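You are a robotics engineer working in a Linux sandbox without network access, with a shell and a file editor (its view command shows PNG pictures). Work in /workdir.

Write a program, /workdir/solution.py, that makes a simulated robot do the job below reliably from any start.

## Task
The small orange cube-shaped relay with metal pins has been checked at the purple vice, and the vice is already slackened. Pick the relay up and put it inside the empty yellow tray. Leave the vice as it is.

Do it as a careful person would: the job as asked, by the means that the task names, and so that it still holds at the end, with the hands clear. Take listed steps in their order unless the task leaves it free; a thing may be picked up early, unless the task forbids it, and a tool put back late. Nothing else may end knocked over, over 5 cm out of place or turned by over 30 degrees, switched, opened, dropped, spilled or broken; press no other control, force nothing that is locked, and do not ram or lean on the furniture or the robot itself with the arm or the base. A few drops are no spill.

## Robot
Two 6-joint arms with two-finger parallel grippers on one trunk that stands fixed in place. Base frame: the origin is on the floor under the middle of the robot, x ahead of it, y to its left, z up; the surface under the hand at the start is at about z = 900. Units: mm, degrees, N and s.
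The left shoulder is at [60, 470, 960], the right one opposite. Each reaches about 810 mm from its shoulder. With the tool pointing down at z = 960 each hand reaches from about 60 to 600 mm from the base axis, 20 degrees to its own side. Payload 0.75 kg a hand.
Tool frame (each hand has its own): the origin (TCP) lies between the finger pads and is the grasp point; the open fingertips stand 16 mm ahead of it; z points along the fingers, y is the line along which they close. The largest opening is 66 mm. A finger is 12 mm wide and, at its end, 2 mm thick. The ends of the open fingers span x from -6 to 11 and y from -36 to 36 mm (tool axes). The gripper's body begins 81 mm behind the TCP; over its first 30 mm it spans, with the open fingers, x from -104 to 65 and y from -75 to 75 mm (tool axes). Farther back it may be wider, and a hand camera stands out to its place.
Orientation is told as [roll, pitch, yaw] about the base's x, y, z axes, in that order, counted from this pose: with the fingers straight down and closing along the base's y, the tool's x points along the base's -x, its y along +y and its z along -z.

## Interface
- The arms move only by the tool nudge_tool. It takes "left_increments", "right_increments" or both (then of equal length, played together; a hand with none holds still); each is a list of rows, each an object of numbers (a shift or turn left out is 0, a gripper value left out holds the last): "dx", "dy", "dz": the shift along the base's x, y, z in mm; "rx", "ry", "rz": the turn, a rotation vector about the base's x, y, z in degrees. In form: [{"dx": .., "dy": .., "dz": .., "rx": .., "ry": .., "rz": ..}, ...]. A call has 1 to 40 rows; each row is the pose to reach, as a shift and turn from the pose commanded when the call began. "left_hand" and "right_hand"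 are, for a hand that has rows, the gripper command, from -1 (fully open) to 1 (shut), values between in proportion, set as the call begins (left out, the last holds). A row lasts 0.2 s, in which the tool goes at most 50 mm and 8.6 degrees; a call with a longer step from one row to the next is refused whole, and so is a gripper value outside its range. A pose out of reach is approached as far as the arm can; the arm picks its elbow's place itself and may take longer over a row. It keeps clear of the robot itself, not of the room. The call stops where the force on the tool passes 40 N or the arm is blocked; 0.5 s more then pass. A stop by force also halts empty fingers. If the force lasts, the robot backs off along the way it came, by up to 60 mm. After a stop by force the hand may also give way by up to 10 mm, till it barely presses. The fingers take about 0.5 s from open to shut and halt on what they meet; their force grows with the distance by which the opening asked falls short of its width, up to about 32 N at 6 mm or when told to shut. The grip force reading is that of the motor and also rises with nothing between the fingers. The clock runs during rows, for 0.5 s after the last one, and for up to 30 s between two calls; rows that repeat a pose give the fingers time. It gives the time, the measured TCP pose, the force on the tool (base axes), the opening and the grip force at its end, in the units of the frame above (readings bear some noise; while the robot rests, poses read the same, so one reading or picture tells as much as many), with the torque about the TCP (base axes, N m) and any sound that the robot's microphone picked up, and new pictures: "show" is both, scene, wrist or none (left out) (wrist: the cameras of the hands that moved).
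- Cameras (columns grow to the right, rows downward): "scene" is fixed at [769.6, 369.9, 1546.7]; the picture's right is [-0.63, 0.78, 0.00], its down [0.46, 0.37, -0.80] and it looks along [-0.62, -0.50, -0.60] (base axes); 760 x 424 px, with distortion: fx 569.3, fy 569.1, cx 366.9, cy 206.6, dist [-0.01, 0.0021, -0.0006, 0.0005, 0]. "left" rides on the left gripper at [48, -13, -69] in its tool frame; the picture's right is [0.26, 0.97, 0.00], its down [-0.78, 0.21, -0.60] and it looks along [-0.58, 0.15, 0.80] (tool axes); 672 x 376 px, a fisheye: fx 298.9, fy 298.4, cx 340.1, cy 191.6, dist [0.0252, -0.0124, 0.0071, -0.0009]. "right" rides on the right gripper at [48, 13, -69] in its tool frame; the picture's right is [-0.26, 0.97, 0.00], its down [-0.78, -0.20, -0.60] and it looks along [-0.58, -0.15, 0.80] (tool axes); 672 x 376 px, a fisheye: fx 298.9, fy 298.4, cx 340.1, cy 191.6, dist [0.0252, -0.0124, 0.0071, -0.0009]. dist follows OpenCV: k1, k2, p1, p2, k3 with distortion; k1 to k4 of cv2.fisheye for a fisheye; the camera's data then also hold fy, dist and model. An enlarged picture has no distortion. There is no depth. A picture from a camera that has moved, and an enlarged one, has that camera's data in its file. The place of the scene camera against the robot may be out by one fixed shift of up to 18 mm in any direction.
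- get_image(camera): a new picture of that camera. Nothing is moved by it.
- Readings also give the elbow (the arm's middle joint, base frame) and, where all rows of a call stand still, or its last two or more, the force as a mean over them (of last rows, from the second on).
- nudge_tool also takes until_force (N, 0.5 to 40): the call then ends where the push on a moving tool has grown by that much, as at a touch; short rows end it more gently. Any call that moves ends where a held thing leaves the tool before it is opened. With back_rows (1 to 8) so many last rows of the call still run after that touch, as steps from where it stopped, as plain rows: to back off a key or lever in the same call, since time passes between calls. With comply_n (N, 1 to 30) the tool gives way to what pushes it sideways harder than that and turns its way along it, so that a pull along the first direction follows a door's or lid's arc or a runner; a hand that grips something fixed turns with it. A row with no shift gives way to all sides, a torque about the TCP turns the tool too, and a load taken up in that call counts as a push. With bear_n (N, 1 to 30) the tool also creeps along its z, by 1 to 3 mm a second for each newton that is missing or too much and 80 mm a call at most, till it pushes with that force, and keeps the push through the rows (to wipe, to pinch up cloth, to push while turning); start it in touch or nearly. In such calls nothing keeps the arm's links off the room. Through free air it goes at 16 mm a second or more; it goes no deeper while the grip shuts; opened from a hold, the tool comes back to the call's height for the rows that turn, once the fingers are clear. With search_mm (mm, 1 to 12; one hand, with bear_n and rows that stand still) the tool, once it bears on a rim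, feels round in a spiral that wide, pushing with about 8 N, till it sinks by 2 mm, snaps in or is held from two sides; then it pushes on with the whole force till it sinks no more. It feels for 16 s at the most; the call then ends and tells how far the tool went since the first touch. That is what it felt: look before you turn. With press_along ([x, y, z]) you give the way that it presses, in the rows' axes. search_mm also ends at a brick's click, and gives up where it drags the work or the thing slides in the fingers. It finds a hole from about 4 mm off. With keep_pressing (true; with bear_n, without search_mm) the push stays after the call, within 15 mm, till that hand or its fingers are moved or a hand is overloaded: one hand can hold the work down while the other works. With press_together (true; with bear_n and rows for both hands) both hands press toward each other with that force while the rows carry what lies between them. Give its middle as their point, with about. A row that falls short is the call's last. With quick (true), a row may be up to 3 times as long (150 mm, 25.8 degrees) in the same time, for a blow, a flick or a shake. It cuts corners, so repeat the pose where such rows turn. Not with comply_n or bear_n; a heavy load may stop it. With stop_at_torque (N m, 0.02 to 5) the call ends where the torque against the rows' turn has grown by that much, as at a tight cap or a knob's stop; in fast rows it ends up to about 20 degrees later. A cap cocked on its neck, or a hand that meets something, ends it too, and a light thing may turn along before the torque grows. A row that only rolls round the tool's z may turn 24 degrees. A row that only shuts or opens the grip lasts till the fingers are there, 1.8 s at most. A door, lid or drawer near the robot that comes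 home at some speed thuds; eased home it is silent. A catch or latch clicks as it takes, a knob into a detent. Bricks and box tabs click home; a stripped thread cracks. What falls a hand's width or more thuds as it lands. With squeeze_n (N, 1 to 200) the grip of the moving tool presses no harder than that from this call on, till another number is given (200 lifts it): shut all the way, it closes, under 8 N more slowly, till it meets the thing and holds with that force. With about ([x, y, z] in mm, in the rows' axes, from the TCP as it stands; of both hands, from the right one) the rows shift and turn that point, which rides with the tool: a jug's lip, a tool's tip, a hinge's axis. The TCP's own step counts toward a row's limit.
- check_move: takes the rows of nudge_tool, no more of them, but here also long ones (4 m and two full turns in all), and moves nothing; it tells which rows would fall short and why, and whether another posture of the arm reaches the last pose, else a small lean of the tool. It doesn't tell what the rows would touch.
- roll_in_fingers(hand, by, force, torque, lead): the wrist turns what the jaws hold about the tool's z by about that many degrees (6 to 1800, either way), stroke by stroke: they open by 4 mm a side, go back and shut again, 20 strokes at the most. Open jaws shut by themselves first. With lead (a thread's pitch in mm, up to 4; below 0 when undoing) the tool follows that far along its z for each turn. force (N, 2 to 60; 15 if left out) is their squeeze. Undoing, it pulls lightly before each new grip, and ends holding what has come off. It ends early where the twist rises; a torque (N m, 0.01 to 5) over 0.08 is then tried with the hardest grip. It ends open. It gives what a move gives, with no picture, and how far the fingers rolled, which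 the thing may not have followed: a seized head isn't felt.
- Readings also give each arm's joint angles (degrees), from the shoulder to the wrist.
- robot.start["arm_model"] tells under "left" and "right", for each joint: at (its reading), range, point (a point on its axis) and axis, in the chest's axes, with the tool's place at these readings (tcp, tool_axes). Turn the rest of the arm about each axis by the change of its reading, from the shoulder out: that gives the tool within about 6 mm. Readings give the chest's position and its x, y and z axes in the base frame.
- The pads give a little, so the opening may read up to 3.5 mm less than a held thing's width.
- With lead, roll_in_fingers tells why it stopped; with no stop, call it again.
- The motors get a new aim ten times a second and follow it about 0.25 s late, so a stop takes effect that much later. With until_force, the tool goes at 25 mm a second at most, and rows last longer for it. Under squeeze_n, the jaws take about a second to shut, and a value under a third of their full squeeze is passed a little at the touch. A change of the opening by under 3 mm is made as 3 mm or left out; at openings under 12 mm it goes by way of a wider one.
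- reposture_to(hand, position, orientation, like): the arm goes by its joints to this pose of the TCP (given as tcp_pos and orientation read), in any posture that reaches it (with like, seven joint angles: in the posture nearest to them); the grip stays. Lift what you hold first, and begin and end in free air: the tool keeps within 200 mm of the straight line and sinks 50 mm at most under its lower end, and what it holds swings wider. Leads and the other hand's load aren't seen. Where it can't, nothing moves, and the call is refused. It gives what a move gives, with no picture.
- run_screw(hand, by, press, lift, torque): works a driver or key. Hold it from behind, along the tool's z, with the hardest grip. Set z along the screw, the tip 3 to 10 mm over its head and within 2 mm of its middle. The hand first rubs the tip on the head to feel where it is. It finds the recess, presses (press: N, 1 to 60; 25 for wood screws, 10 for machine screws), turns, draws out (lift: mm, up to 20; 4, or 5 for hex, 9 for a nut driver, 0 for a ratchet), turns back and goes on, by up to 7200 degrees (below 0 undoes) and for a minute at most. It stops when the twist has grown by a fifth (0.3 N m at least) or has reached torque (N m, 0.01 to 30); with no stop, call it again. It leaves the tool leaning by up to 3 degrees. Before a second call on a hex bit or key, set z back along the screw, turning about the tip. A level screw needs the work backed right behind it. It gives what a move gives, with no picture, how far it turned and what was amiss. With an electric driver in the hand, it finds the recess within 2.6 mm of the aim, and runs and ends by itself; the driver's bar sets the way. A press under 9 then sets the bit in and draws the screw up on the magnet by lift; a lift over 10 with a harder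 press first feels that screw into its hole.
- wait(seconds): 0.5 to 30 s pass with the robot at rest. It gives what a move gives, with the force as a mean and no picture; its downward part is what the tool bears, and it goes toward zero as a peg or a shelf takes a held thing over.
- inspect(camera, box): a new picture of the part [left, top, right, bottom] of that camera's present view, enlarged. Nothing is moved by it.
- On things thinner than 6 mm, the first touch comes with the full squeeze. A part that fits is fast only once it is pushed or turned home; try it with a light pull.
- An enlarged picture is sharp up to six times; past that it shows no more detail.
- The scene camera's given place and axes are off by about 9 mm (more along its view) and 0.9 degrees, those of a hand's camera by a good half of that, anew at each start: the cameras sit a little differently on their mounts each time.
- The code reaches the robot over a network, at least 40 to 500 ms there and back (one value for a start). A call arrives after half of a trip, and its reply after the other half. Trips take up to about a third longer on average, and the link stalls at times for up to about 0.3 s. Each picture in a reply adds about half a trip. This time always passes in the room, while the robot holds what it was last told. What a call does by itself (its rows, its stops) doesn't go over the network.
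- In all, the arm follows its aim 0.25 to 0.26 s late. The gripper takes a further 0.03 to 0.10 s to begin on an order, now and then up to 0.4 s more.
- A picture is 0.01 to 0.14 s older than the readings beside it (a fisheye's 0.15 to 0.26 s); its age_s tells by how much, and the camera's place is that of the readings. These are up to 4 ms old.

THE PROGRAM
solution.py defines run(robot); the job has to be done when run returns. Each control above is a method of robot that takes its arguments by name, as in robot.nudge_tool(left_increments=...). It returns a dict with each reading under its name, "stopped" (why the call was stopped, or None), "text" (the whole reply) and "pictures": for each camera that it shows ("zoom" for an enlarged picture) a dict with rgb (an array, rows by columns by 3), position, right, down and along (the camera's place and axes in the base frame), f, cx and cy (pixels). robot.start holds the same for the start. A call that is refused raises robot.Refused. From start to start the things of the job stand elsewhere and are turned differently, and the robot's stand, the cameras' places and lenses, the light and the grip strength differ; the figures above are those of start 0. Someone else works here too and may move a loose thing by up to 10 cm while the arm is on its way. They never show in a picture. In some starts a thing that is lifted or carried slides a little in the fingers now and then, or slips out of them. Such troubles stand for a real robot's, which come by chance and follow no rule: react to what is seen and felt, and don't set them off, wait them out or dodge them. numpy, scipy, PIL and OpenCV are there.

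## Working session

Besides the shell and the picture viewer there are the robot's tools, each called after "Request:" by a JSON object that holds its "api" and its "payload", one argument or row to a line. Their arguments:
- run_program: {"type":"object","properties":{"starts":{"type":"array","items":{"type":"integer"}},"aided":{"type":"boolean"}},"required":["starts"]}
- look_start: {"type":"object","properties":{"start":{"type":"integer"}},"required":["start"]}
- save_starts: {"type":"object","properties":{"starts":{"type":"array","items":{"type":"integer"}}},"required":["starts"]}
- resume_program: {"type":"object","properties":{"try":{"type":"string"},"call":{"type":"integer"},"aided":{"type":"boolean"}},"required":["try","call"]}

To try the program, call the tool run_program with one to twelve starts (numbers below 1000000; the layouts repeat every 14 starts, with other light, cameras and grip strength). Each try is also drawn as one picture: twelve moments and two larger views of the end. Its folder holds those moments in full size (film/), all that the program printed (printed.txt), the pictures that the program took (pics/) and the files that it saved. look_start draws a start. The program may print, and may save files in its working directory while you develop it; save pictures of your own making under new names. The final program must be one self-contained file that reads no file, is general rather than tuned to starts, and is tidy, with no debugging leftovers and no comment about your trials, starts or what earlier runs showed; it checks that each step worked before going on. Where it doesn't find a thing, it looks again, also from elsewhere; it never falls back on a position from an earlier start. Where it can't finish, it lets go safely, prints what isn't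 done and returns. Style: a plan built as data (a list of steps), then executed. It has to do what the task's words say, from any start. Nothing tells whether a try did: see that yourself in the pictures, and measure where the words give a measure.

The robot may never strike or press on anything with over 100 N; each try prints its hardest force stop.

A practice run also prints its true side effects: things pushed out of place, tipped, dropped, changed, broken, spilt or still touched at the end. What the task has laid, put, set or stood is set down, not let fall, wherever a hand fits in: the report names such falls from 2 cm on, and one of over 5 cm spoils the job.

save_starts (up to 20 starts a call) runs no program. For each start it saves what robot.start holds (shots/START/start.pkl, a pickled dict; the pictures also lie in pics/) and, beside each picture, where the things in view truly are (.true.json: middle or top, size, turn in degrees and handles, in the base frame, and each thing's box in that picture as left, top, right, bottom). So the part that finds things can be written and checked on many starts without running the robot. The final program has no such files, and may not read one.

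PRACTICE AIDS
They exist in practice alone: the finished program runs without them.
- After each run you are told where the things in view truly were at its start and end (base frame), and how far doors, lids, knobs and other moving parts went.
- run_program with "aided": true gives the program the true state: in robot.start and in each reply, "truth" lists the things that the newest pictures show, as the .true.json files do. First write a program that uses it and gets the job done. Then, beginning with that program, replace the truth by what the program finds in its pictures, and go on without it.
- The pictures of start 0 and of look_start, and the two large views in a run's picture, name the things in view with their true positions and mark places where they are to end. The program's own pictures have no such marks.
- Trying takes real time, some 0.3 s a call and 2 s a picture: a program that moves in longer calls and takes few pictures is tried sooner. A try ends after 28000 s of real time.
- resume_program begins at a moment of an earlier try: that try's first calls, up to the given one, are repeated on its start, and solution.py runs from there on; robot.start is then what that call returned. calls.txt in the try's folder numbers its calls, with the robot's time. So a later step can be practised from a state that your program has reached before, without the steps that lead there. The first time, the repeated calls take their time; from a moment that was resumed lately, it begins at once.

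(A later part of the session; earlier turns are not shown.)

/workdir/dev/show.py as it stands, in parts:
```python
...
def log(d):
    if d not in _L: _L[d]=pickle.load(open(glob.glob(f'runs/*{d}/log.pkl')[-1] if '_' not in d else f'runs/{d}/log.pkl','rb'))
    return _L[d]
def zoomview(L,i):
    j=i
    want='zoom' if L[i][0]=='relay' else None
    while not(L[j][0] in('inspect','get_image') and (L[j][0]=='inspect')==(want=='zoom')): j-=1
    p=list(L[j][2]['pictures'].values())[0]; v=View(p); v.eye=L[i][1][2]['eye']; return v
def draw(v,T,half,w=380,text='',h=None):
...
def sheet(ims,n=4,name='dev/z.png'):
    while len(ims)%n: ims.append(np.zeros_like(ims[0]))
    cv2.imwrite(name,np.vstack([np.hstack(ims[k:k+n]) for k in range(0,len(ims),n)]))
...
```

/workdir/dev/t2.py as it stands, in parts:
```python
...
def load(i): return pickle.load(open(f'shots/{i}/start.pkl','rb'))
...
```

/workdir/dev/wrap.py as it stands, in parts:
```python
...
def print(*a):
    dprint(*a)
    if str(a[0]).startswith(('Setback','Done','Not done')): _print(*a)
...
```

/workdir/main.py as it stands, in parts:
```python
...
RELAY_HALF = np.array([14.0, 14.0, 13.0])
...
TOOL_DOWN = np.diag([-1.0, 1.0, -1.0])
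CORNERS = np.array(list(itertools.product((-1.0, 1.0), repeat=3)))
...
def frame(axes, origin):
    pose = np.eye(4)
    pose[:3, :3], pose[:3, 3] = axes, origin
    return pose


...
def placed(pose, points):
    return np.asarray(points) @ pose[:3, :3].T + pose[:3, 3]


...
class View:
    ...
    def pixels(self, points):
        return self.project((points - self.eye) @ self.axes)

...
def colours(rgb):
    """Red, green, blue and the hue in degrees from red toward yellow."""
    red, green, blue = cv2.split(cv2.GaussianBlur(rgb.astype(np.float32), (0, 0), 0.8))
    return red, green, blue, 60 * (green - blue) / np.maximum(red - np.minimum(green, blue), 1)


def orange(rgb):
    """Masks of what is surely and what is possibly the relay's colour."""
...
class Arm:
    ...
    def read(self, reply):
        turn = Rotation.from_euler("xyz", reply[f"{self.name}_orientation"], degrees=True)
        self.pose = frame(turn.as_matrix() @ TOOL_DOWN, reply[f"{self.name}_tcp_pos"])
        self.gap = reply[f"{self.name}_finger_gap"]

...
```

```bash
cd /workdir && head -c 9000 runs/016_start200/dev.txt | cut -c1-170
```

```text
      relay[2] [511.9, 23.5, 1077.3] rot [2.2, 0.7, -0.3] score 0.68
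      tray[4] [616.3, -265.4, 918.0] rot [0.0, 0.0, 25.8] score 0.67
move the free hand aside
    t=7.0 r n=12 [254.0, -442.4, 1181.4] [0.5, 0.3, 0.0] F=[10, 3, 10] gap=65.9,65.9   
close in on the relay
    t=11.9 l n=21 [391.4, 24.3, 1119.0] [1.9, -54.8, -1.7] F=[-7, 22, -9] gap=65.9,65.9   
    t=13.3 l n=3 [391.9, 19.5, 1107.8] [-0.2, -55.2, -0.4] F=[3, -11, 8] gap=65.9,65.9   
      offset [4.5 1.  1. ]
      relay[10] [483.2, 8.4, 1086.8] rot [4.4, -9.1, -4.3] score 0.69
      miss [ 26.7   6.3 -82.4] [-0.6  8.9 -5.7]
    t=17.9 l n=6 [433.1, 12.5, 1109.5] [9.5, -63.4, -12.5] F=[-7, 12, -3] gap=65.9,65.9   
      offset [4.5 1.  1. ]
      relay[14] [481.1, 8.9, 1083.3] rot [4.8, -9.0, -4.3] score 0.70
      miss [  0.9   2.6 -45.3] [ 0.4  0.  -0.6]
    t=22.3 l n=6 [472.5, 9.5, 1088.6] [11.3, -63.5, -14.0] F=[-12, 22, -6] gap=65.9,65.9   
      relay[18] [479.2, 9.3, 1079.5] rot [6.2, -14.5, -4.8] score 0.69
      miss [-2.5  0.7 -0.4] [ 0.5  5.3 -1.5]
    t=27.1 l n=12 [472.0, 10.4, 1084.9] [18.7, -68.2, -21.6] F=[-12, 20, -4] gap=65.9,65.9   
      relay[22] [475.8, 6.5, 1079.7] rot [5.1, -11.9, -5.0] score 0.72
      miss [-0.2  4.6  3.6] [-0.9 -2.5  1.2]
    t=32.0 l n=13 [467.7, 5.3, 1084.3] [13.2, -65.9, -16.5] F=[-11, 20, -5] gap=65.9,65.9   
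      relay[26] [476.5, 6.8, 1080.1] rot [5.7, -9.4, -7.3] score 0.71
      miss [ 2.3 -1.5 -0.3] [-2.  -2.2 -1.8]
grip the relay
    t=35.5 l n=4 [468.3, 4.0, 1085.1] [12.7, -66.1, -16.3] F=[-6, 10, 0] gap=26.8,65.9 {'left_hand': 1.0}  
      pad in relay [-1.5 -1.5 -1.8] pins [-1. -0. -0.]
lift the relay
    t=37.8 l n=8 [469.1, 1.7, 1124.8] [12.5, -66.0, -16.3] F=[-12, 25, -10] gap=26.8,65.9   
      relay[31] [478.5, 1.0, 1119.6] rot [5.0, -8.3, -9.0] score 0.67
      pad in relay [-2.1  0.3 -0.9] z [ 0.85  0.06 -0.53]
hold the relay out to the other hand
    t=44.6 l n=22 [508.4, 8.4, 1147.8] [63.5, -57.1, -146.6] F=[-21, 12, -7] gap=26.8,65.9   
      relay[35] [513.4, -1.3, 1140.7] rot [15.2, -31.1, -92.6] score 0.73
      pad in relay [-1.   0.4  2.7] z [ 0.88  0.07 -0.47]
close in with the other hand
    t=51.4 r n=22 [465.8, -110.5, 1133.2] [83.0, -29.5, -9.5] F=[-15, -7, -2] gap=26.8,65.9   
      offset [1.5 5.  1.5]
      relay[39] None score 0.21
Setback: the right camera cannot make out the relay
move the free hand aside
    t=58.8 r n=22 [251.7, -442.1, 1181.1] [0.5, 1.2, 1.0] F=[2, -1, -8] gap=26.8,65.9   
hold the relay out to the other hand
    t=60.6 l n=5 [557.2, 10.3, 1149.5] [77.3, -57.4, -153.9] F=[-22, 14, -6] gap=26.8,65.9   
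      relay[44] [563.3, 0.4, 1143.8] rot [14.3, -37.8, -85.5] score 0.73
      pad in relay [-0.9  0.4  2.6] z [ 0.88  0.07 -0.47]
close in with the other hand
    t=67.3 r n=22 [509.0, -105.3, 1137.0] [82.9, -35.4, -13.1] F=[-16, -7, -2] gap=26.8,65.9   
      offset [1.5 5.  1.5]
      relay[48] [577.2, 25.3, 1176.7] rot [8.3, -43.6, -77.3] score 0.53
      miss [  79.3  -31.6 -115.8] [ -4.3 -10.2   4. ]
Setback: there is no room for this grip
move the free hand aside
    t=75.4 r n=22 [254.3, -442.8, 1178.9] [0.7, 1.2, 0.7] F=[2, 0, -7] gap=26.8,65.9   
hold the relay out to the other hand
    t=77.5 l n=7 [461.2, 7.3, 1139.7] [70.9, -57.7, -152.5] F=[18, -13, 2] gap=26.8,65.9   
      relay[53] [466.4, -2.2, 1132.9] rot [14.4, -34.8, -90.1] score 0.73
      pad in relay [-0.5  0.5  2.7] z [ 0.88  0.06 -0.46]
close in with the other hand
    t=84.0 r n=21 [418.5, -113.7, 1134.0] [79.6, -31.9, -6.6] F=[-14, -7, -3] gap=26.8,65.9   
      relay[57] [476.9, 13.2, 1166.1] rot [12.3, -39.6, -92.7] score 0.45
      miss [  56.   -32.5 -118.6] [-4.1  1.   2.6]
    t=88.7 r n=10 [462.3, -37.5, 1174.0] [76.2, -34.6, -6.6] F=[-14, -12, -6] gap=26.8,65.9   
      relay[61] [484.3, 18.1, 1161.8] rot [9.0, -39.5, -80.0] score 0.55
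      miss [ 19.    6.1 -47.3] [  0.5 -12.4   0.7]
    t=93.9 r n=15 [478.7, -34.9, 1176.9] [68.9, -31.3, 7.7] F=[-19, -12, -9] gap=26.8,65.9   
      relay[65] [484.5, 20.5, 1162.7] rot [16.7, -36.1, -89.0] score 0.62
      miss [ -2.4   3.1 -47.8] [ 4.6 10.6  0.5]
    t=99.5 r n=16 [473.9, -32.6, 1168.2] [79.8, -34.8, -4.3] F=[-13, -9, -4] gap=26.8,65.9   
      relay[69] [482.2, 16.4, 1164.1] rot [7.5, -39.4, -80.3] score 0.55
      miss [ 11.   -5.2 -38.1] [ -5.4 -10.7  -1.4]
    t=105.0 r n=16 [477.3, -37.7, 1178.6] [67.9, -30.5, 7.5] F=[-19, -13, -8] gap=26.8,65.9   
      relay[73] [483.4, 20.4, 1164.5] rot [16.3, -37.6, -89.1] score 0.62
      miss [ -2.4   1.8 -50.8] [ 4.6 10.8  1.9]
    t=110.2 r n=16 [472.9, -32.6, 1171.1] [79.3, -35.5, -4.6] F=[-15, -12, -6] gap=26.8,65.9   
      relay[77] [481.7, 16.8, 1165.5] rot [7.1, -39.6, -80.3] score 0.55
      miss [ 10.8  -4.7 -39.1] [ -5.1 -11.2  -2.1]
Setback: the hand did not settle at the relay
    t=113.2 r n=4 [473.3, -32.4, 1171.6] [79.4, -35.6, -4.6] F=[-13, -9, -4] gap=26.8,65.9 {'right_hand': -1.0}  
    t=115.6 r n=8 [464.3, -103.6, 1170.7] [78.4, -34.3, -4.2] F=[17, 10, 3] gap=26.8,65.9   
move the free hand aside
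    t=120.7 r n=21 [247.0, -446.7, 1197.5] [1.0, -0.3, 1.8] F=[9, 0, 7] gap=26.8,65.9   
hold the relay out to the other hand
    t=122.3 l n=4 [448.8, -30.1, 1160.9] [73.9, -56.9, -155.3] F=[-14, 16, -6] gap=26.8,65.9   
      relay[84] [454.3, -40.1, 1154.4] rot [15.0, -36.6, -90.0] score 0.74
      pad in relay [-0.6  0.5  2.8] z [ 0.89  0.07 -0.46]
close in with the other hand
    t=128.8 r n=21 [404.7, -149.6, 1156.0] [78.5, -33.4, -5.4] F=[-10, -6, -2] gap=26.8,65.9   
      relay[88] [465.7, -24.5, 1187.7] rot [11.8, -41.3, -93.4] score 0.48
      miss [  56.8  -32.2 -117.5] [-5.1  2.2  1.6]
    t=132.9 r n=10 [449.8, -75.3, 1192.8] [74.6, -35.2, -7.2] F=[-14, -10, -7] gap=26.8,65.9   
      relay[92] [473.4, -20.8, 1182.7] rot [8.7, -41.3, -80.2] score 0.55
      miss [ 20.7   4.6 -46. ] [  1.1 -12.7   1.5]
    t=138.2 r n=15 [468.4, -73.2, 1200.0] [67.6, -32.5, 7.5] F=[-18, -11, -9] gap=26.8,65.9   
      relay[96] [474.7, -19.0, 1182.2] rot [16.0, -39.5, -88.7] score 0.62
      miss [ -3.9   4.4 -47.2] [3.4 9.8 1. ]
    t=143.7 r n=16 [462.5, -72.8, 1188.6] [76.9, -36.5, -3.2] F=[-15, -11, -6] gap=26.8,65.9   
      relay[100] [472.6, -23.4, 1182.6] rot [7.0, -41.4, -80.5] score 0.55
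      miss [ 11.6  -4.5 -39. ] [ -4.5 -10.1  -2. ]
    t=149.0 r n=16 [468.4, -76.0, 1198.6] [66.4, -31.2, 7.9] F=[-18, -11, -9] gap=26.8,65.9   
      relay[104] [474.9, -19.3, 1181.4] rot [15.5, -38.8, -89.1] score 0.63
      miss [ -3.4   3.5 -50.1] [ 4.6 10.7  1.3]
    t=154.3 r n=16 [461.0, -71.8, 1189.7] [77.7, -36.0, -4.2] F=[-15, -11, -6] gap=26.8,65.9   
      relay[108] [472.9, -23.9, 1181.8] rot [7.5, -41.3, -80.2] score 0.55
      miss [ 12.   -1.4 -38.3] [ -4.2 -11.   -1.1]
Setback: the hand did not settle at the relay
    t=157.2 r n=4 [461.5, -71.5, 1190.1] [77.7, -36.1, -4.2] F=[-12, -8, -4] gap=26.8,65.9 {'right_hand': -1.0}  
    t=159.6 r n=8 [454.1, -144.3, 1191.5] [76.9, -34.8, -3.9] F=[17, 9, 3] gap=26.8,65.9   
move the free hand aside
    t=164.7 r n=21 [246.4, -445.9, 1196.5] [1.3, -0.4, 1.8] F=[9, 3, 9] gap=26.8,65.9   
hold the relay out to the other hand
    t=166.6 l n=5 [422.9, 5.9, 1138.8] [70.8, -57.8, -152.5] F=[15, -14, 1] gap=26.8,65.9   
      relay[115] [427.9, -3.4, 1131.6] rot [14.3, -34.7, -90.4] score 0.74
      pad in relay [-0.6  0.5  2.7] z [ 0.88  0.07 -0.46]
close in with the other hand
    t=173.0 r n=21 [379.2, -114.4, 1131.3] [78.9, -31.9, -6.2] F=[-11, -6, 0] gap=26.8,65.9   
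      relay[119] [440.4, 11.6, 1164.9] rot [13.6, -38.3, -92.1] score 0.45
      miss [  59.5  -28.7 -118.9] [-1.8  1.1  2.4]
    t=177.5 r n=11 [427.0, -41.5, 1171.8] [77.6, -34.2, -6.4] F=[-13, -11, -5] gap=26.8,65.9   
      relay[123] [448.0, 15.8, 1161.1] rot [9.7, -38.7, -79.4] score 0.55
      miss [ 19.4   5.1 -48.6] [  0.1 -12.5   0.8]
    t=182.7 r n=15 [442.9, -36.4, 1173.4] [69.7, -31.4, 8.4] F=[-17, -14, -8] gap=26.8,65.9   
      relay[127] [448.4, 19.5, 1162.1] rot [17.9, -34.2, -89.2] score 0.59
      miss [ -1.6   2.6 -47.7] [ 5.4 11.6 -0.2]
    t=188.2 r n=16 [438.1, -33.7, 1165.7] [82.3, -34.1, -5.4] F=[-14, -12, -6] gap=26.8,65.9   
      relay[131] [446.8, 14.6, 1162.9] rot [6.1, -39.9, -81.0] score 0.55
      miss [ 11.6  -6.9 -36.7] [ -8.8 -11.1  -1.2]
    t=193.8 r n=16 [440.9, -38.7, 1180.6] [67.2, -29.7, 7.0] F=[-15, -12, -8] gap=26.8,65.9   
      relay[135] [448.3, 19.6, 1162.6] rot [15.1, -37.8, -89.6] score 0.63
      miss [ -3.6   4.5 -51.5] [ 4.7 10.8  2.1]
    t=199.4 r n=16 [436.0, -33.0, 1170.1] [78.0, -34.9, -4.6] F=[-13, -12, -6] gap=26.8,65.9   
      relay[139] [445.7, 15.7, 1163.9] rot [6.7, -39.7, -80.1] score 0.56
      miss [ 11.4  -3.7 -38.1] [ -4.1 -11.4  -1.4]
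Setback: the hand did not settle at the relay
    t=202.7 r n=4 [436.2, -32.6, 1171.0] [78.1, -35.0, -4.6] F=[-11, -8, -3] gap=26.8,65.9 {'right_hand': -1.0}  
    t=205.1 r n=8 [427.4, -104.9, 1171.1] [77.1, -33.8, -4.2] F=[15, 11, 2] gap=26.8,65.9   
move 
```

View /workdir/runs/016_start200/film.png

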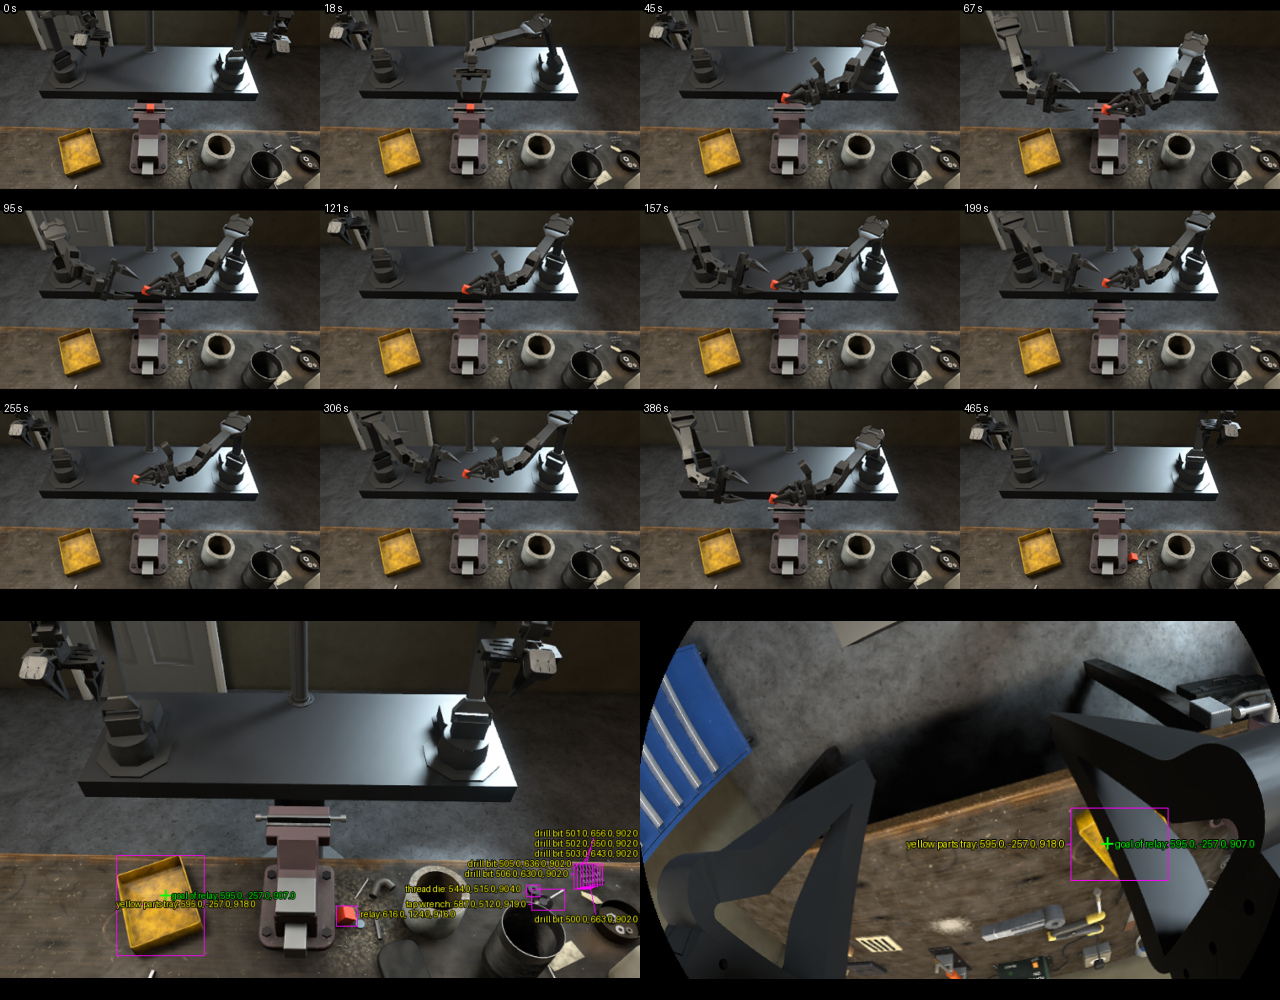

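```bash
cd /workdir && cat dev/show.py; python3 dev/show.py 016_start200:39,48,57,61,65,69,73,77
```

```text
import sys,pickle,glob
exec(open('main.py').read())
_L={}
def log(d):
    if d not in _L: _L[d]=pickle.load(open(glob.glob(f'runs/*{d}/log.pkl')[-1] if '_' not in d else f'runs/{d}/log.pkl','rb'))
    return _L[d]
def zoomview(L,i):
    j=i
    want='zoom' if L[i][0]=='relay' else None
    while not(L[j][0] in('inspect','get_image') and (L[j][0]=='inspect')==(want=='zoom')): j-=1
    p=list(L[j][2]['pictures'].values())[0]; v=View(p); v.eye=L[i][1][2]['eye']; return v
def draw(v,T,half,w=380,text='',h=None):
    im=(255*(v.rgb[:,:,::-1]/255.)**.7).astype(np.uint8).copy()
    if T is not None:
        C=placed(T,CORNERS*half)
        for a in range(8):
            for d in(1,2,4):
                if a&d==0: cv2.polylines(im,[v.pixels(np.linspace(C[a],C[a|d],8)).round().astype(np.int32)],False,(255,200,0),2,cv2.LINE_AA)
    s=w/max(im.shape[:2]); im=cv2.resize(im,None,fx=s,fy=s,interpolation=cv2.INTER_AREA); h=h or w
    out=np.zeros((h,w,3),np.uint8); im=im[:h,:w]; out[:im.shape[0],:im.shape[1]]=im; cv2.putText(out,text,(3,16),0,.5,(255,255,255),1); return out
def sheet(ims,n=4,name='dev/z.png'):
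    while len(ims)%n: ims.append(np.zeros_like(ims[0]))
    cv2.imwrite(name,np.vstack([np.hstack(ims[k:k+n]) for k in range(0,len(ims),n)]))
if __name__=='__main__':
    ims=[]
    for a in sys.argv[1:]:
        d,ids=a.split(':'); L=log(d)
        for i in map(int,ids.split(',')):
            v=zoomview(L,i); b=L[i][1][3]
            ims.append(draw(v,b and b[1],RELAY_HALF if L[i][0]=='relay' else TRAY_HALF,text=f'{d} {i} {b and round(b[0],2)}',h=300))
    sheet(ims)
```

View /workdir/dev/z.png

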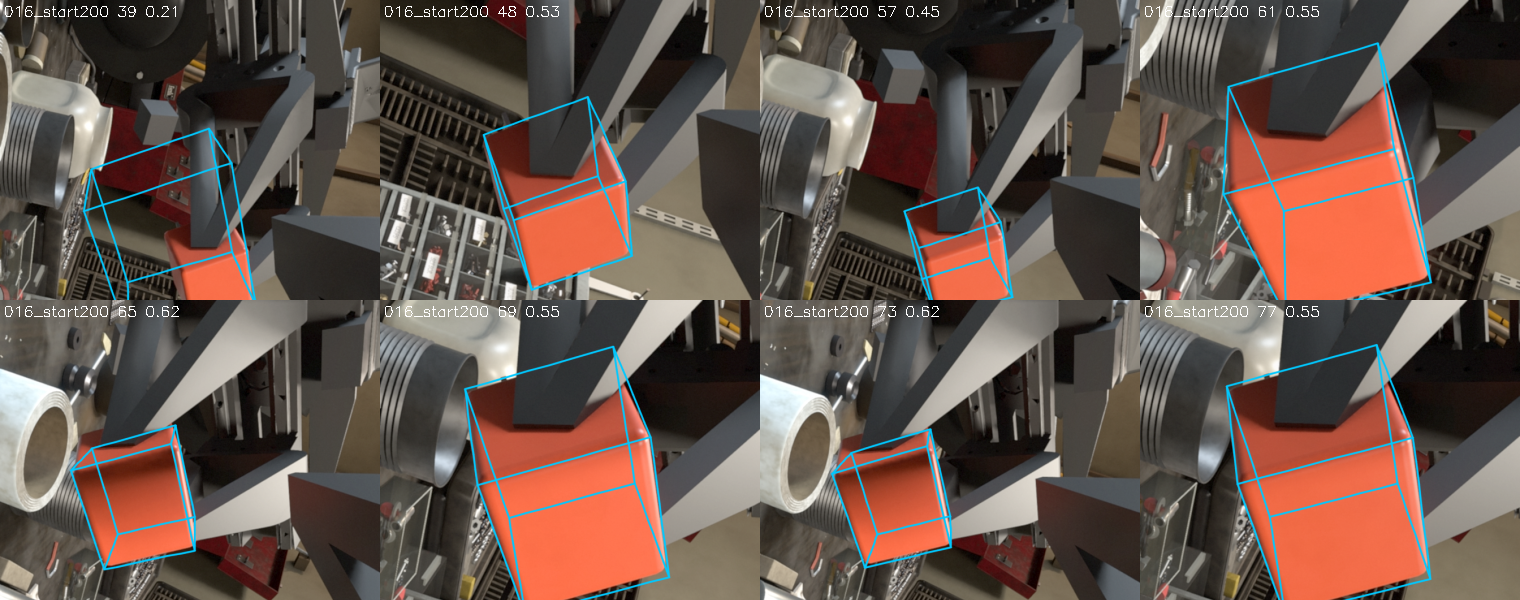

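```bash
cd /workdir && python3 - <<'E'
import pickle,numpy as np
L=pickle.load(open('runs/016_start200/log.pkl','rb'))
for i,(n,kw,r) in enumerate(L[:112]):
    if n=='nudge_tool' and 'right_increments' in kw:
        print(i,r['right_tcp_pos'],r['right_orientation'],r['right_joint angles'],r['right_wrist_torque'])
    if n=='relay' and r is not None and i>36:
        from scipy.spatial.transform import Rotation as R
        print('     relay',r[:3,3].round(1),R.from_matrix(r[:3,:3]).as_rotvec(degrees=True).round(1))
S=pickle.load(open('shots/4/start.pkl','rb'))
print(S['arm_model']['right'])
E
```

```text
5 [254.0, -442.4, 1181.4] [0.5, 0.3, 0.0] [7.6, -25.6, 0.0, 91.0, 0.6, 114.9, 7.8] [-0.06, -0.41, -0.11]
36 [465.8, -110.5, 1133.2] [83.0, -29.5, -9.5] [24.7, 10.2, 0.0, 97.3, 95.9, 52.4, -47.2] [-0.21, -0.02, -0.35]
40 [251.7, -442.1, 1181.1] [0.5, 1.2, 1.0] [7.6, -25.5, 0.0, 91.0, 0.7, 115.6, 6.8] [0.15, -0.37, 0.04]
     relay [5.6330e+02 4.0000e-01 1.1438e+03] [ 14.3 -37.8 -85.5]
45 [509.0, -105.3, 1137.0] [82.9, -35.4, -13.1] [24.1, 15.5, 0.0, 89.2, 95.3, 48.6, -50.1] [-0.21, -0.03, -0.33]
     relay [ 577.2   25.3 1176.7] [  8.3 -43.6 -77.3]
49 [254.3, -442.8, 1178.9] [0.7, 1.2, 0.7] [7.1, -25.2, 0.0, 91.3, 1.0, 115.1, 6.8] [0.12, -0.37, 0.0]
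     relay [ 466.4   -2.2 1132.9] [ 14.4 -34.8 -90.1]
54 [418.5, -113.7, 1134.0] [79.6, -31.9, -6.6] [27.3, 2.3, 0.0, 105.8, 93.6, 50.0, -48.6] [-0.24, -0.07, -0.35]
     relay [ 476.9   13.2 1166.1] [ 12.3 -39.6 -92.7]
58 [462.3, -37.5, 1174.0] [76.2, -34.6, -6.6] [34.5, 13.9, 0.0, 80.7, 77.8, 41.1, -29.2] [0.06, 0.08, 0.24]
     relay [ 484.3   18.1 1161.8] [  9.  -39.5 -80. ]
62 [478.7, -34.9, 1176.9] [68.9, -31.3, 7.7] [31.1, 24.0, 0.0, 60.6, 65.4, 59.3, -15.2] [-0.01, 0.19, 0.41]
     relay [ 484.5   20.5 1162.7] [ 16.7 -36.1 -89. ]
66 [473.9, -32.6, 1168.2] [79.8, -34.8, -4.3] [32.7, 18.5, 0.0, 76.9, 83.5, 46.9, -34.7] [-0.11, -0.01, 0.32]
     relay [ 482.2   16.4 1164.1] [  7.5 -39.4 -80.3]
70 [477.3, -37.7, 1178.6] [67.9, -30.5, 7.5] [31.1, 23.2, 0.0, 60.8, 63.8, 59.4, -13.2] [-0.01, 0.17, 0.4]
     relay [ 483.4   20.4 1164.5] [ 16.3 -37.6 -89.1]
74 [472.9, -32.6, 1171.1] [79.3, -35.5, -4.6] [32.9, 17.9, 0.0, 77.0, 82.6, 46.1, -34.5] [0.09, 0.09, 0.35]
     relay [ 481.7   16.8 1165.5] [  7.1 -39.6 -80.3]
78 [473.3, -32.4, 1171.6] [79.4, -35.6, -4.6] [32.9, 18.0, 0.0, 76.9, 82.6, 46.0, -34.5] [0.09, 0.06, 0.34]
79 [464.3, -103.6, 1170.7] [78.4, -34.3, -4.2] [25.2, 9.7, 0.0, 88.4, 83.9, 53.4, -37.8] [-0.19, -0.07, -0.36]
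80 [247.0, -446.7, 1197.5] [1.0, -0.3, 1.8] [6.1, -25.9, 0.0, 87.8, 1.2, 117.8, 4.8] [0.11, -0.43, 0.0]
     relay [ 454.3  -40.1 1154.4] [ 15.  -36.6 -90. ]
85 [404.7, -149.6, 1156.0] [78.5, -33.4, -5.4] [22.7, -3.8, 0.0, 108.1, 88.2, 54.4, -44.6] [-0.15, -0.05, 0.06]
     relay [ 465.7  -24.5 1187.7] [ 11.8 -41.3 -93.4]
89 [449.8, -75.3, 1192.8] [74.6, -35.2, -7.2] [31.7, 6.9, 0.0, 85.9, 74.5, 42.8, -26.6] [0.05, 0.15, 0.41]
     relay [ 473.4  -20.8 1182.7] [  8.7 -41.3 -80.2]
93 [468.4, -73.2, 1200.0] [67.6, -32.5, 7.5] [28.0, 17.3, 0.0, 66.0, 64.4, 61.8, -15.7] [-0.03, 0.14, 0.38]
     relay [ 474.7  -19.  1182.2] [ 16.  -39.5 -88.7]
97 [462.5, -72.8, 1188.6] [76.9, -36.5, -3.2] [29.2, 11.6, 0.0, 81.6, 79.0, 49.9, -32.6] [0.1, 0.1, 0.4]
     relay [ 472.6  -23.4 1182.6] [  7.  -41.4 -80.5]
101 [468.4, -76.0, 1198.6] [66.4, -31.2, 7.9] [27.8, 17.3, 0.0, 65.4, 62.9, 62.7, -13.6] [-0.01, 0.16, 0.44]
     relay [ 474.9  -19.3 1181.4] [ 15.5 -38.8 -89.1]
105 [461.0, -71.8, 1189.7] [77.7, -36.0, -4.2] [29.6, 11.2, 0.0, 82.3, 79.8, 49.0, -32.6] [0.08, 0.15, 0.41]
     relay [ 472.9  -23.9 1181.8] [  7.5 -41.3 -80.2]
109 [461.5, -71.5, 1190.1] [77.7, -36.1, -4.2] [29.6, 11.3, 0.0, 82.2, 79.8, 48.9, -32.6] [0.07, 0.12, 0.34]
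110 [454.1, -144.3, 1191.5] [76.9, -34.8, -3.9] [20.6, 4.0, 0.0, 91.1, 80.5, 57.7, -34.8] [-0.14, -0.08, -0.43]
111 [246.4, -445.9, 1196.5] [1.3, -0.4, 1.8] [6.0, -26.1, 0.0, 88.1, 1.5, 117.5, 4.9] [0.16, -0.41, -0.01]
{'at': [49.77, 10.25, 0.0, 54.44, 0.03, 115.85, 49.61], 'range': [[-175.0, 175.0], [-104.0, 70.0], [0.0, 0.0], [2.0, 178.0], [-175.0, 175.0], [-105.0, 126.0], [-175.0, 175.0]], 'point': [[60.0, -470.0, -48.1], [60.0, -470.0, 0.0], [60.0, -470.0, 0.0], [132.3, -384.5, 284.6], [249.1, -246.4, 370.1], [307.5, -177.4, 412.8], [306.8, -178.1, 308.1]], 'axis': [[0.0, 0.0, 1.0], [-0.7635, 0.6459, 0.0], [0.0, 0.0, 0.0], [-0.7635, 0.6459, 0.0], [0.5839, 0.6902, 0.4274], [-0.7636, 0.6457, 0.0005], [-0.0065, -0.0069, -1.0]], 'slides': [False, False, False, False, False, False, False], 'tcp': [306.3, -178.8, 213.1], 'tool_axes': [[-1.0, -0.0023, 0.0057], [-0.0023, 1.0, -0.0069], [-0.0057, -0.0069, -1.0]]}
```

```bash
cd /workdir && cat > dev/t11.py <<'E'
import pickle,numpy as np,sys
from scipy.spatial.transform import Rotation as R
np.set_printoptions(suppress=True,precision=2)
L=pickle.load(open('runs/016_start200/log.pkl','rb'))
S=pickle.load(open('shots/4/start.pkl','rb'))
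M=S['arm_model']['right']
def axes(q):
    T=np.eye(4); out=[]
    for a,p,at,qq in zip(M['axis'],M['point'],M['at'],q):
        a=np.array(a);p=np.array(p)
        out.append((T[:3,:3]@a,T[:3,:3]@p+T[:3,3]+[0,0,960]))
        r=R.from_rotvec(a*(qq-at),degrees=True).as_matrix(); D=np.eye(4); D[:3,:3]=r; D[:3,3]=p-r@p
        T=T@D
    return out
for a,b in ((61,65),(69,65),(69,73),(77,73),(92,96),(100,104)):
    A,B=L[a][2],L[b][2]
    d=R.from_matrix(B[:3,:3]@A[:3,:3].T).as_rotvec(degrees=True)
    print(a,b,'turn',d,np.linalg.norm(d).round(1),'shift',B[:3,3]-A[:3,3])
for i in (58,62,66):
    print(i,[ (k+1,x[0].round(2).tolist()) for k,x in enumerate(axes(L[i][2]['right_joint angles'])) if k>=4], axes(L[i][2]['right_joint angles'])[5][1])
E
python3 dev/t11.py
```

```text
61 65 turn [ 9.54 -2.92 -5.96] 11.6 shift [0.18 2.37 0.9 ]
69 65 turn [10.24 -3.87 -5.32] 12.2 shift [ 2.25  4.02 -1.36]
69 73 turn [ 9.18 -4.69 -5.7 ] 11.8 shift [1.13 3.95 0.43]
77 73 turn [ 9.57 -4.85 -5.54] 12.1 shift [ 1.67  3.59 -0.94]
92 96 turn [ 8.31 -3.71 -5.75] 10.8 shift [ 1.27  1.77 -0.5 ]
100 104 turn [ 9.39 -4.07 -5.3 ] 11.5 shift [ 2.25  4.02 -1.2 ]
58 [(5, [0.82, 0.56, -0.08]), (6, [-0.05, 0.22, 0.97]), (7, [0.25, 0.95, -0.2])] [ 413.45 -227.   1212.75]
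62 [(5, [0.85, 0.51, 0.09]), (6, [-0.29, 0.31, 0.91]), (7, [0.06, 0.95, -0.31])] [ 466.8  -224.53 1237.98]
66 [(5, [0.84, 0.54, -0.09]), (6, [0.02, 0.15, 0.99]), (7, [0.17, 0.97, -0.15])] [ 438.93 -226.64 1197.27]
```

```bash
cd /workdir && python3 - <<'E'
import sys; sys.argv=['x']
exec(open('dev/show.py').read().split("if __name__")[0])
L=log('016_start200'); ims=[]
for i in (69,65,57):
    v=zoomview(L,i); b=L[i][1][3]
    ims.append(draw(v,b[1],RELAY_HALF,w=500,text=str(i)))
for i in (69,65,57):
    v=zoomview(L,i); s,p=orange(v.rgb)
    im=v.rgb.copy(); im[p]=(0,160,0); im[s&p]=(0,255,0); v.rgb=im
    ims.append(draw(v,None,RELAY_HALF,w=500,text=str(i)))
sheet(ims,3)
E
```

```text
(no output)
```

View /workdir/dev/z.png

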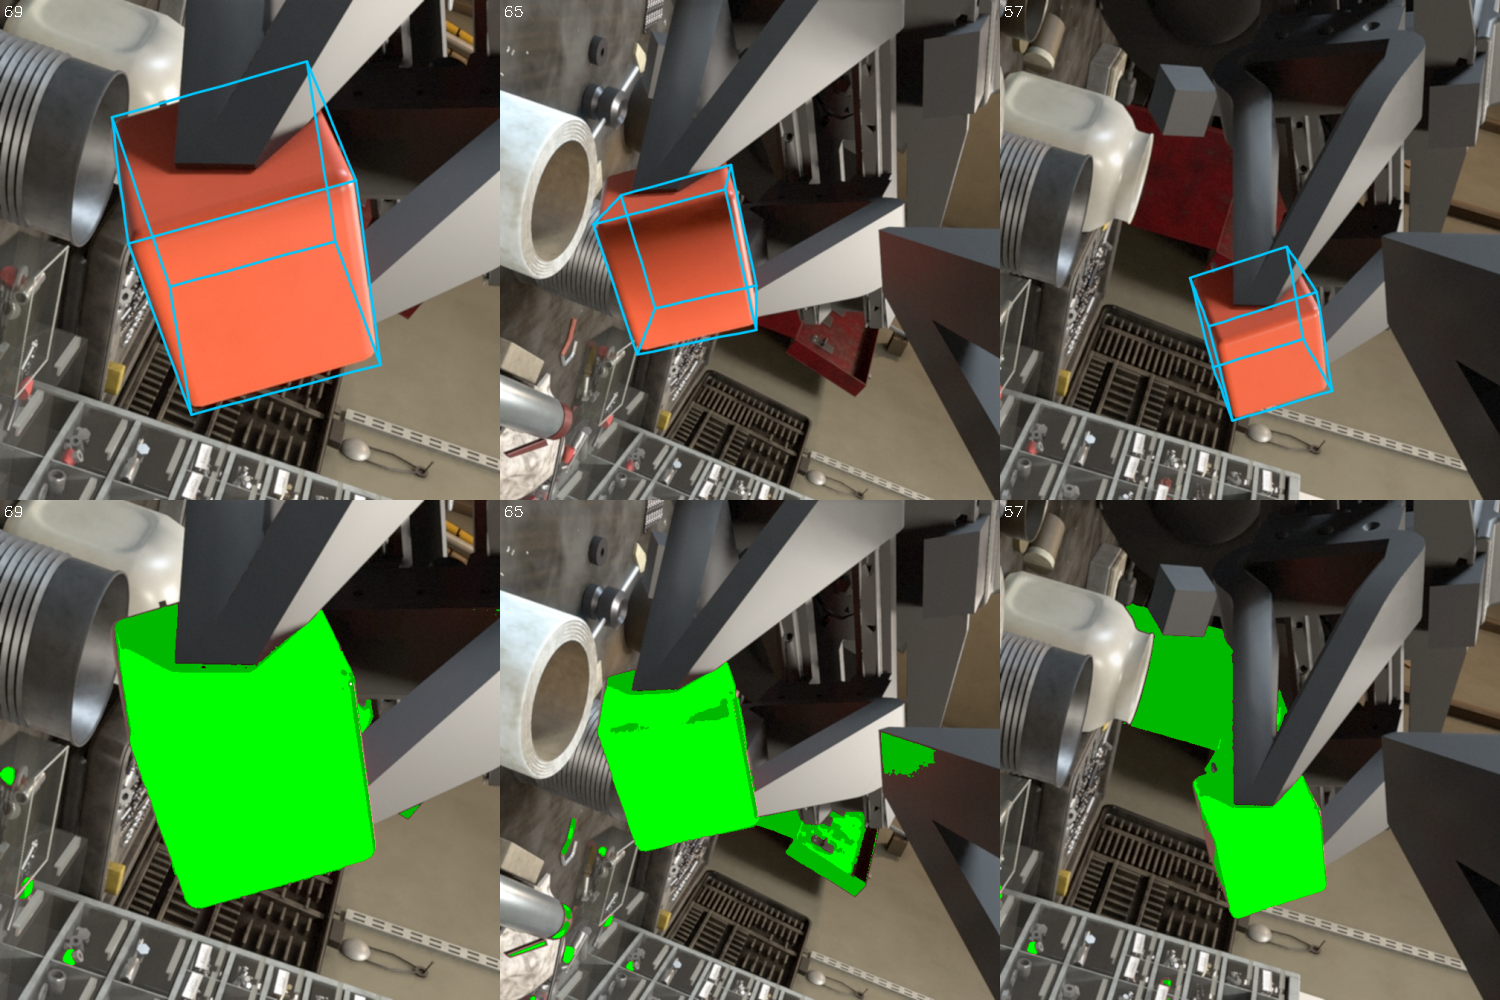

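```bash
cd /workdir && cat > dev/t12.py <<'E'
# collect the taker's views in hand-overs
import sys,glob,pickle
sys.argv=['x']
exec(open('dev/show.py').read().split("if __name__")[0])
out=[]
for f in sorted(glob.glob('runs/01[0-6]_*/log.pkl')):
    L=pickle.load(open(f,'rb')); last=None; grip=None; seq=0
    for i,(n,kw,r) in enumerate(L):
        if n=='nudge_tool': last=r
        if n=='get_image': wide=r['pictures'][kw['camera']]
        if n=='inspect': cam=kw['camera']; zp=r['pictures']['zoom']
        if n=='relay' and last is not None and cam!='scene' and kw[0] and kw[0][0] is not None:
            o='left' if cam=='right' else 'right'
            def pose(a): return frame(Rotation.from_euler('xyz',last[a+'_orientation'],degrees=True).as_matrix()@TOOL_DOWN,last[a+'_tcp_pos'])
            if 20<last[cam+'_finger_gap']<30:
                if r is not None: grip=inv(r)@pose(cam); seq+=1
            elif 20<last[o+'_finger_gap']<30:
                out.append(dict(run=f.split('/')[1],i=i,seq=seq,zoom=zp,wide=wide,eye=kw[2]['eye'],expected=kw[0][0],grip=grip,fit=r,score=kw[3] and kw[3][0],tool=pose(cam)))
pickle.dump(out,open('dev/handover.pkl','wb')); print(len(out),len({o['run'] for o in out}))
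E
python3 dev/t12.py; nproc
cat > dev/t13.py <<'E'
import sys,glob,pickle
sys.argv=['x']
exec(open('dev/show.py').read().split("if __name__")[0])
rows=[]
for f in sorted(glob.glob('runs/01[036]_*/log.pkl')):
    L=pickle.load(open(f,'rb'))
    for i,(n,kw,r) in enumerate(L):
        if n=='inspect': cam=kw['camera']
        if n=='relay' and r is not None and kw[3][0]>0.55:
            v=zoomview(L,i); m=np.zeros(v.rgb.shape[:2],np.uint8)
            cv2.fillConvexPoly(m,cv2.convexHull(v.pixels(placed(r,CORNERS*RELAY_HALF*0.85)).astype(np.int32)),1)
            s,p=orange(v.rgb); red,g,b,h=colours(v.rgb); k=(m>0)&p
            if (k&s).sum()<50: rows.append((cam,np.nan,np.nan,np.nan,np.nan));continue
            rows.append((cam,np.median(h[k&s]),*np.percentile(h[k],[2,10,90])))
for cam in('scene','left','right'):
    A=np.array([r[1:] for r in rows if r[0]==cam]); print(cam,len(A),np.isnan(A[:,0]).sum())
    print(np.nanpercentile(np.column_stack([A,A[:,1]-A[:,0],A[:,2]-A[:,0]]),[0,2,10,50,90,100],axis=0).round(1))
L=log('016_start200'); v=zoomview(L,57); red,g,b,h=colours(v.rgb); H,W=h.shape
print('box',h[int(H*.35),int(W*.38)],red[int(H*.35),int(W*.38)],'relay',h[int(H*.74),int(W*.55)])
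E
python3 dev/t13.py
```

```text
207 40
2
scene 48 0
[[ 5.9  2.   2.9  8.3 -6.3 -5. ]
 [ 6.   2.   3.1  8.4 -6.3 -5. ]
 [ 7.4  3.1  4.1  9.  -5.9 -4.7]
 [ 8.9  5.   6.  11.1 -3.8 -3.1]
 [10.4  8.6  9.1 16.5 -0.8 -0.4]
 [13.8  9.9 10.2 20.1 -0.5 -0.3]]
left 256 0
[[ 4.8 -0.2  1.7  6.5 -7.9 -5.9]
 [ 6.3  0.4  2.7  7.1 -7.3 -4.6]
 [ 7.6  2.4  4.6  8.8 -5.9 -3.9]
 [ 8.5  4.4  6.2  9.6 -3.9 -2.4]
 [ 9.5  6.5  7.6 11.3 -2.1 -1. ]
 [11.1  9.1  9.3 14.5 -0.5 -0.3]]
right 100 0
[[ 8.3  3.1  5.2  8.8 -5.8 -3.3]
 [ 8.4  3.4  6.   8.9 -5.5 -3.3]
 [ 8.8  4.5  7.1  9.2 -4.8 -2.4]
 [ 9.5  6.9  8.3 10.  -2.8 -1.2]
 [10.2  8.6  9.2 12.5 -0.9 -0.5]
 [12.5  9.8 10.1 17.9 -0.8 -0.3]]
box -0.8314746 40.232475 relay 9.855522
```

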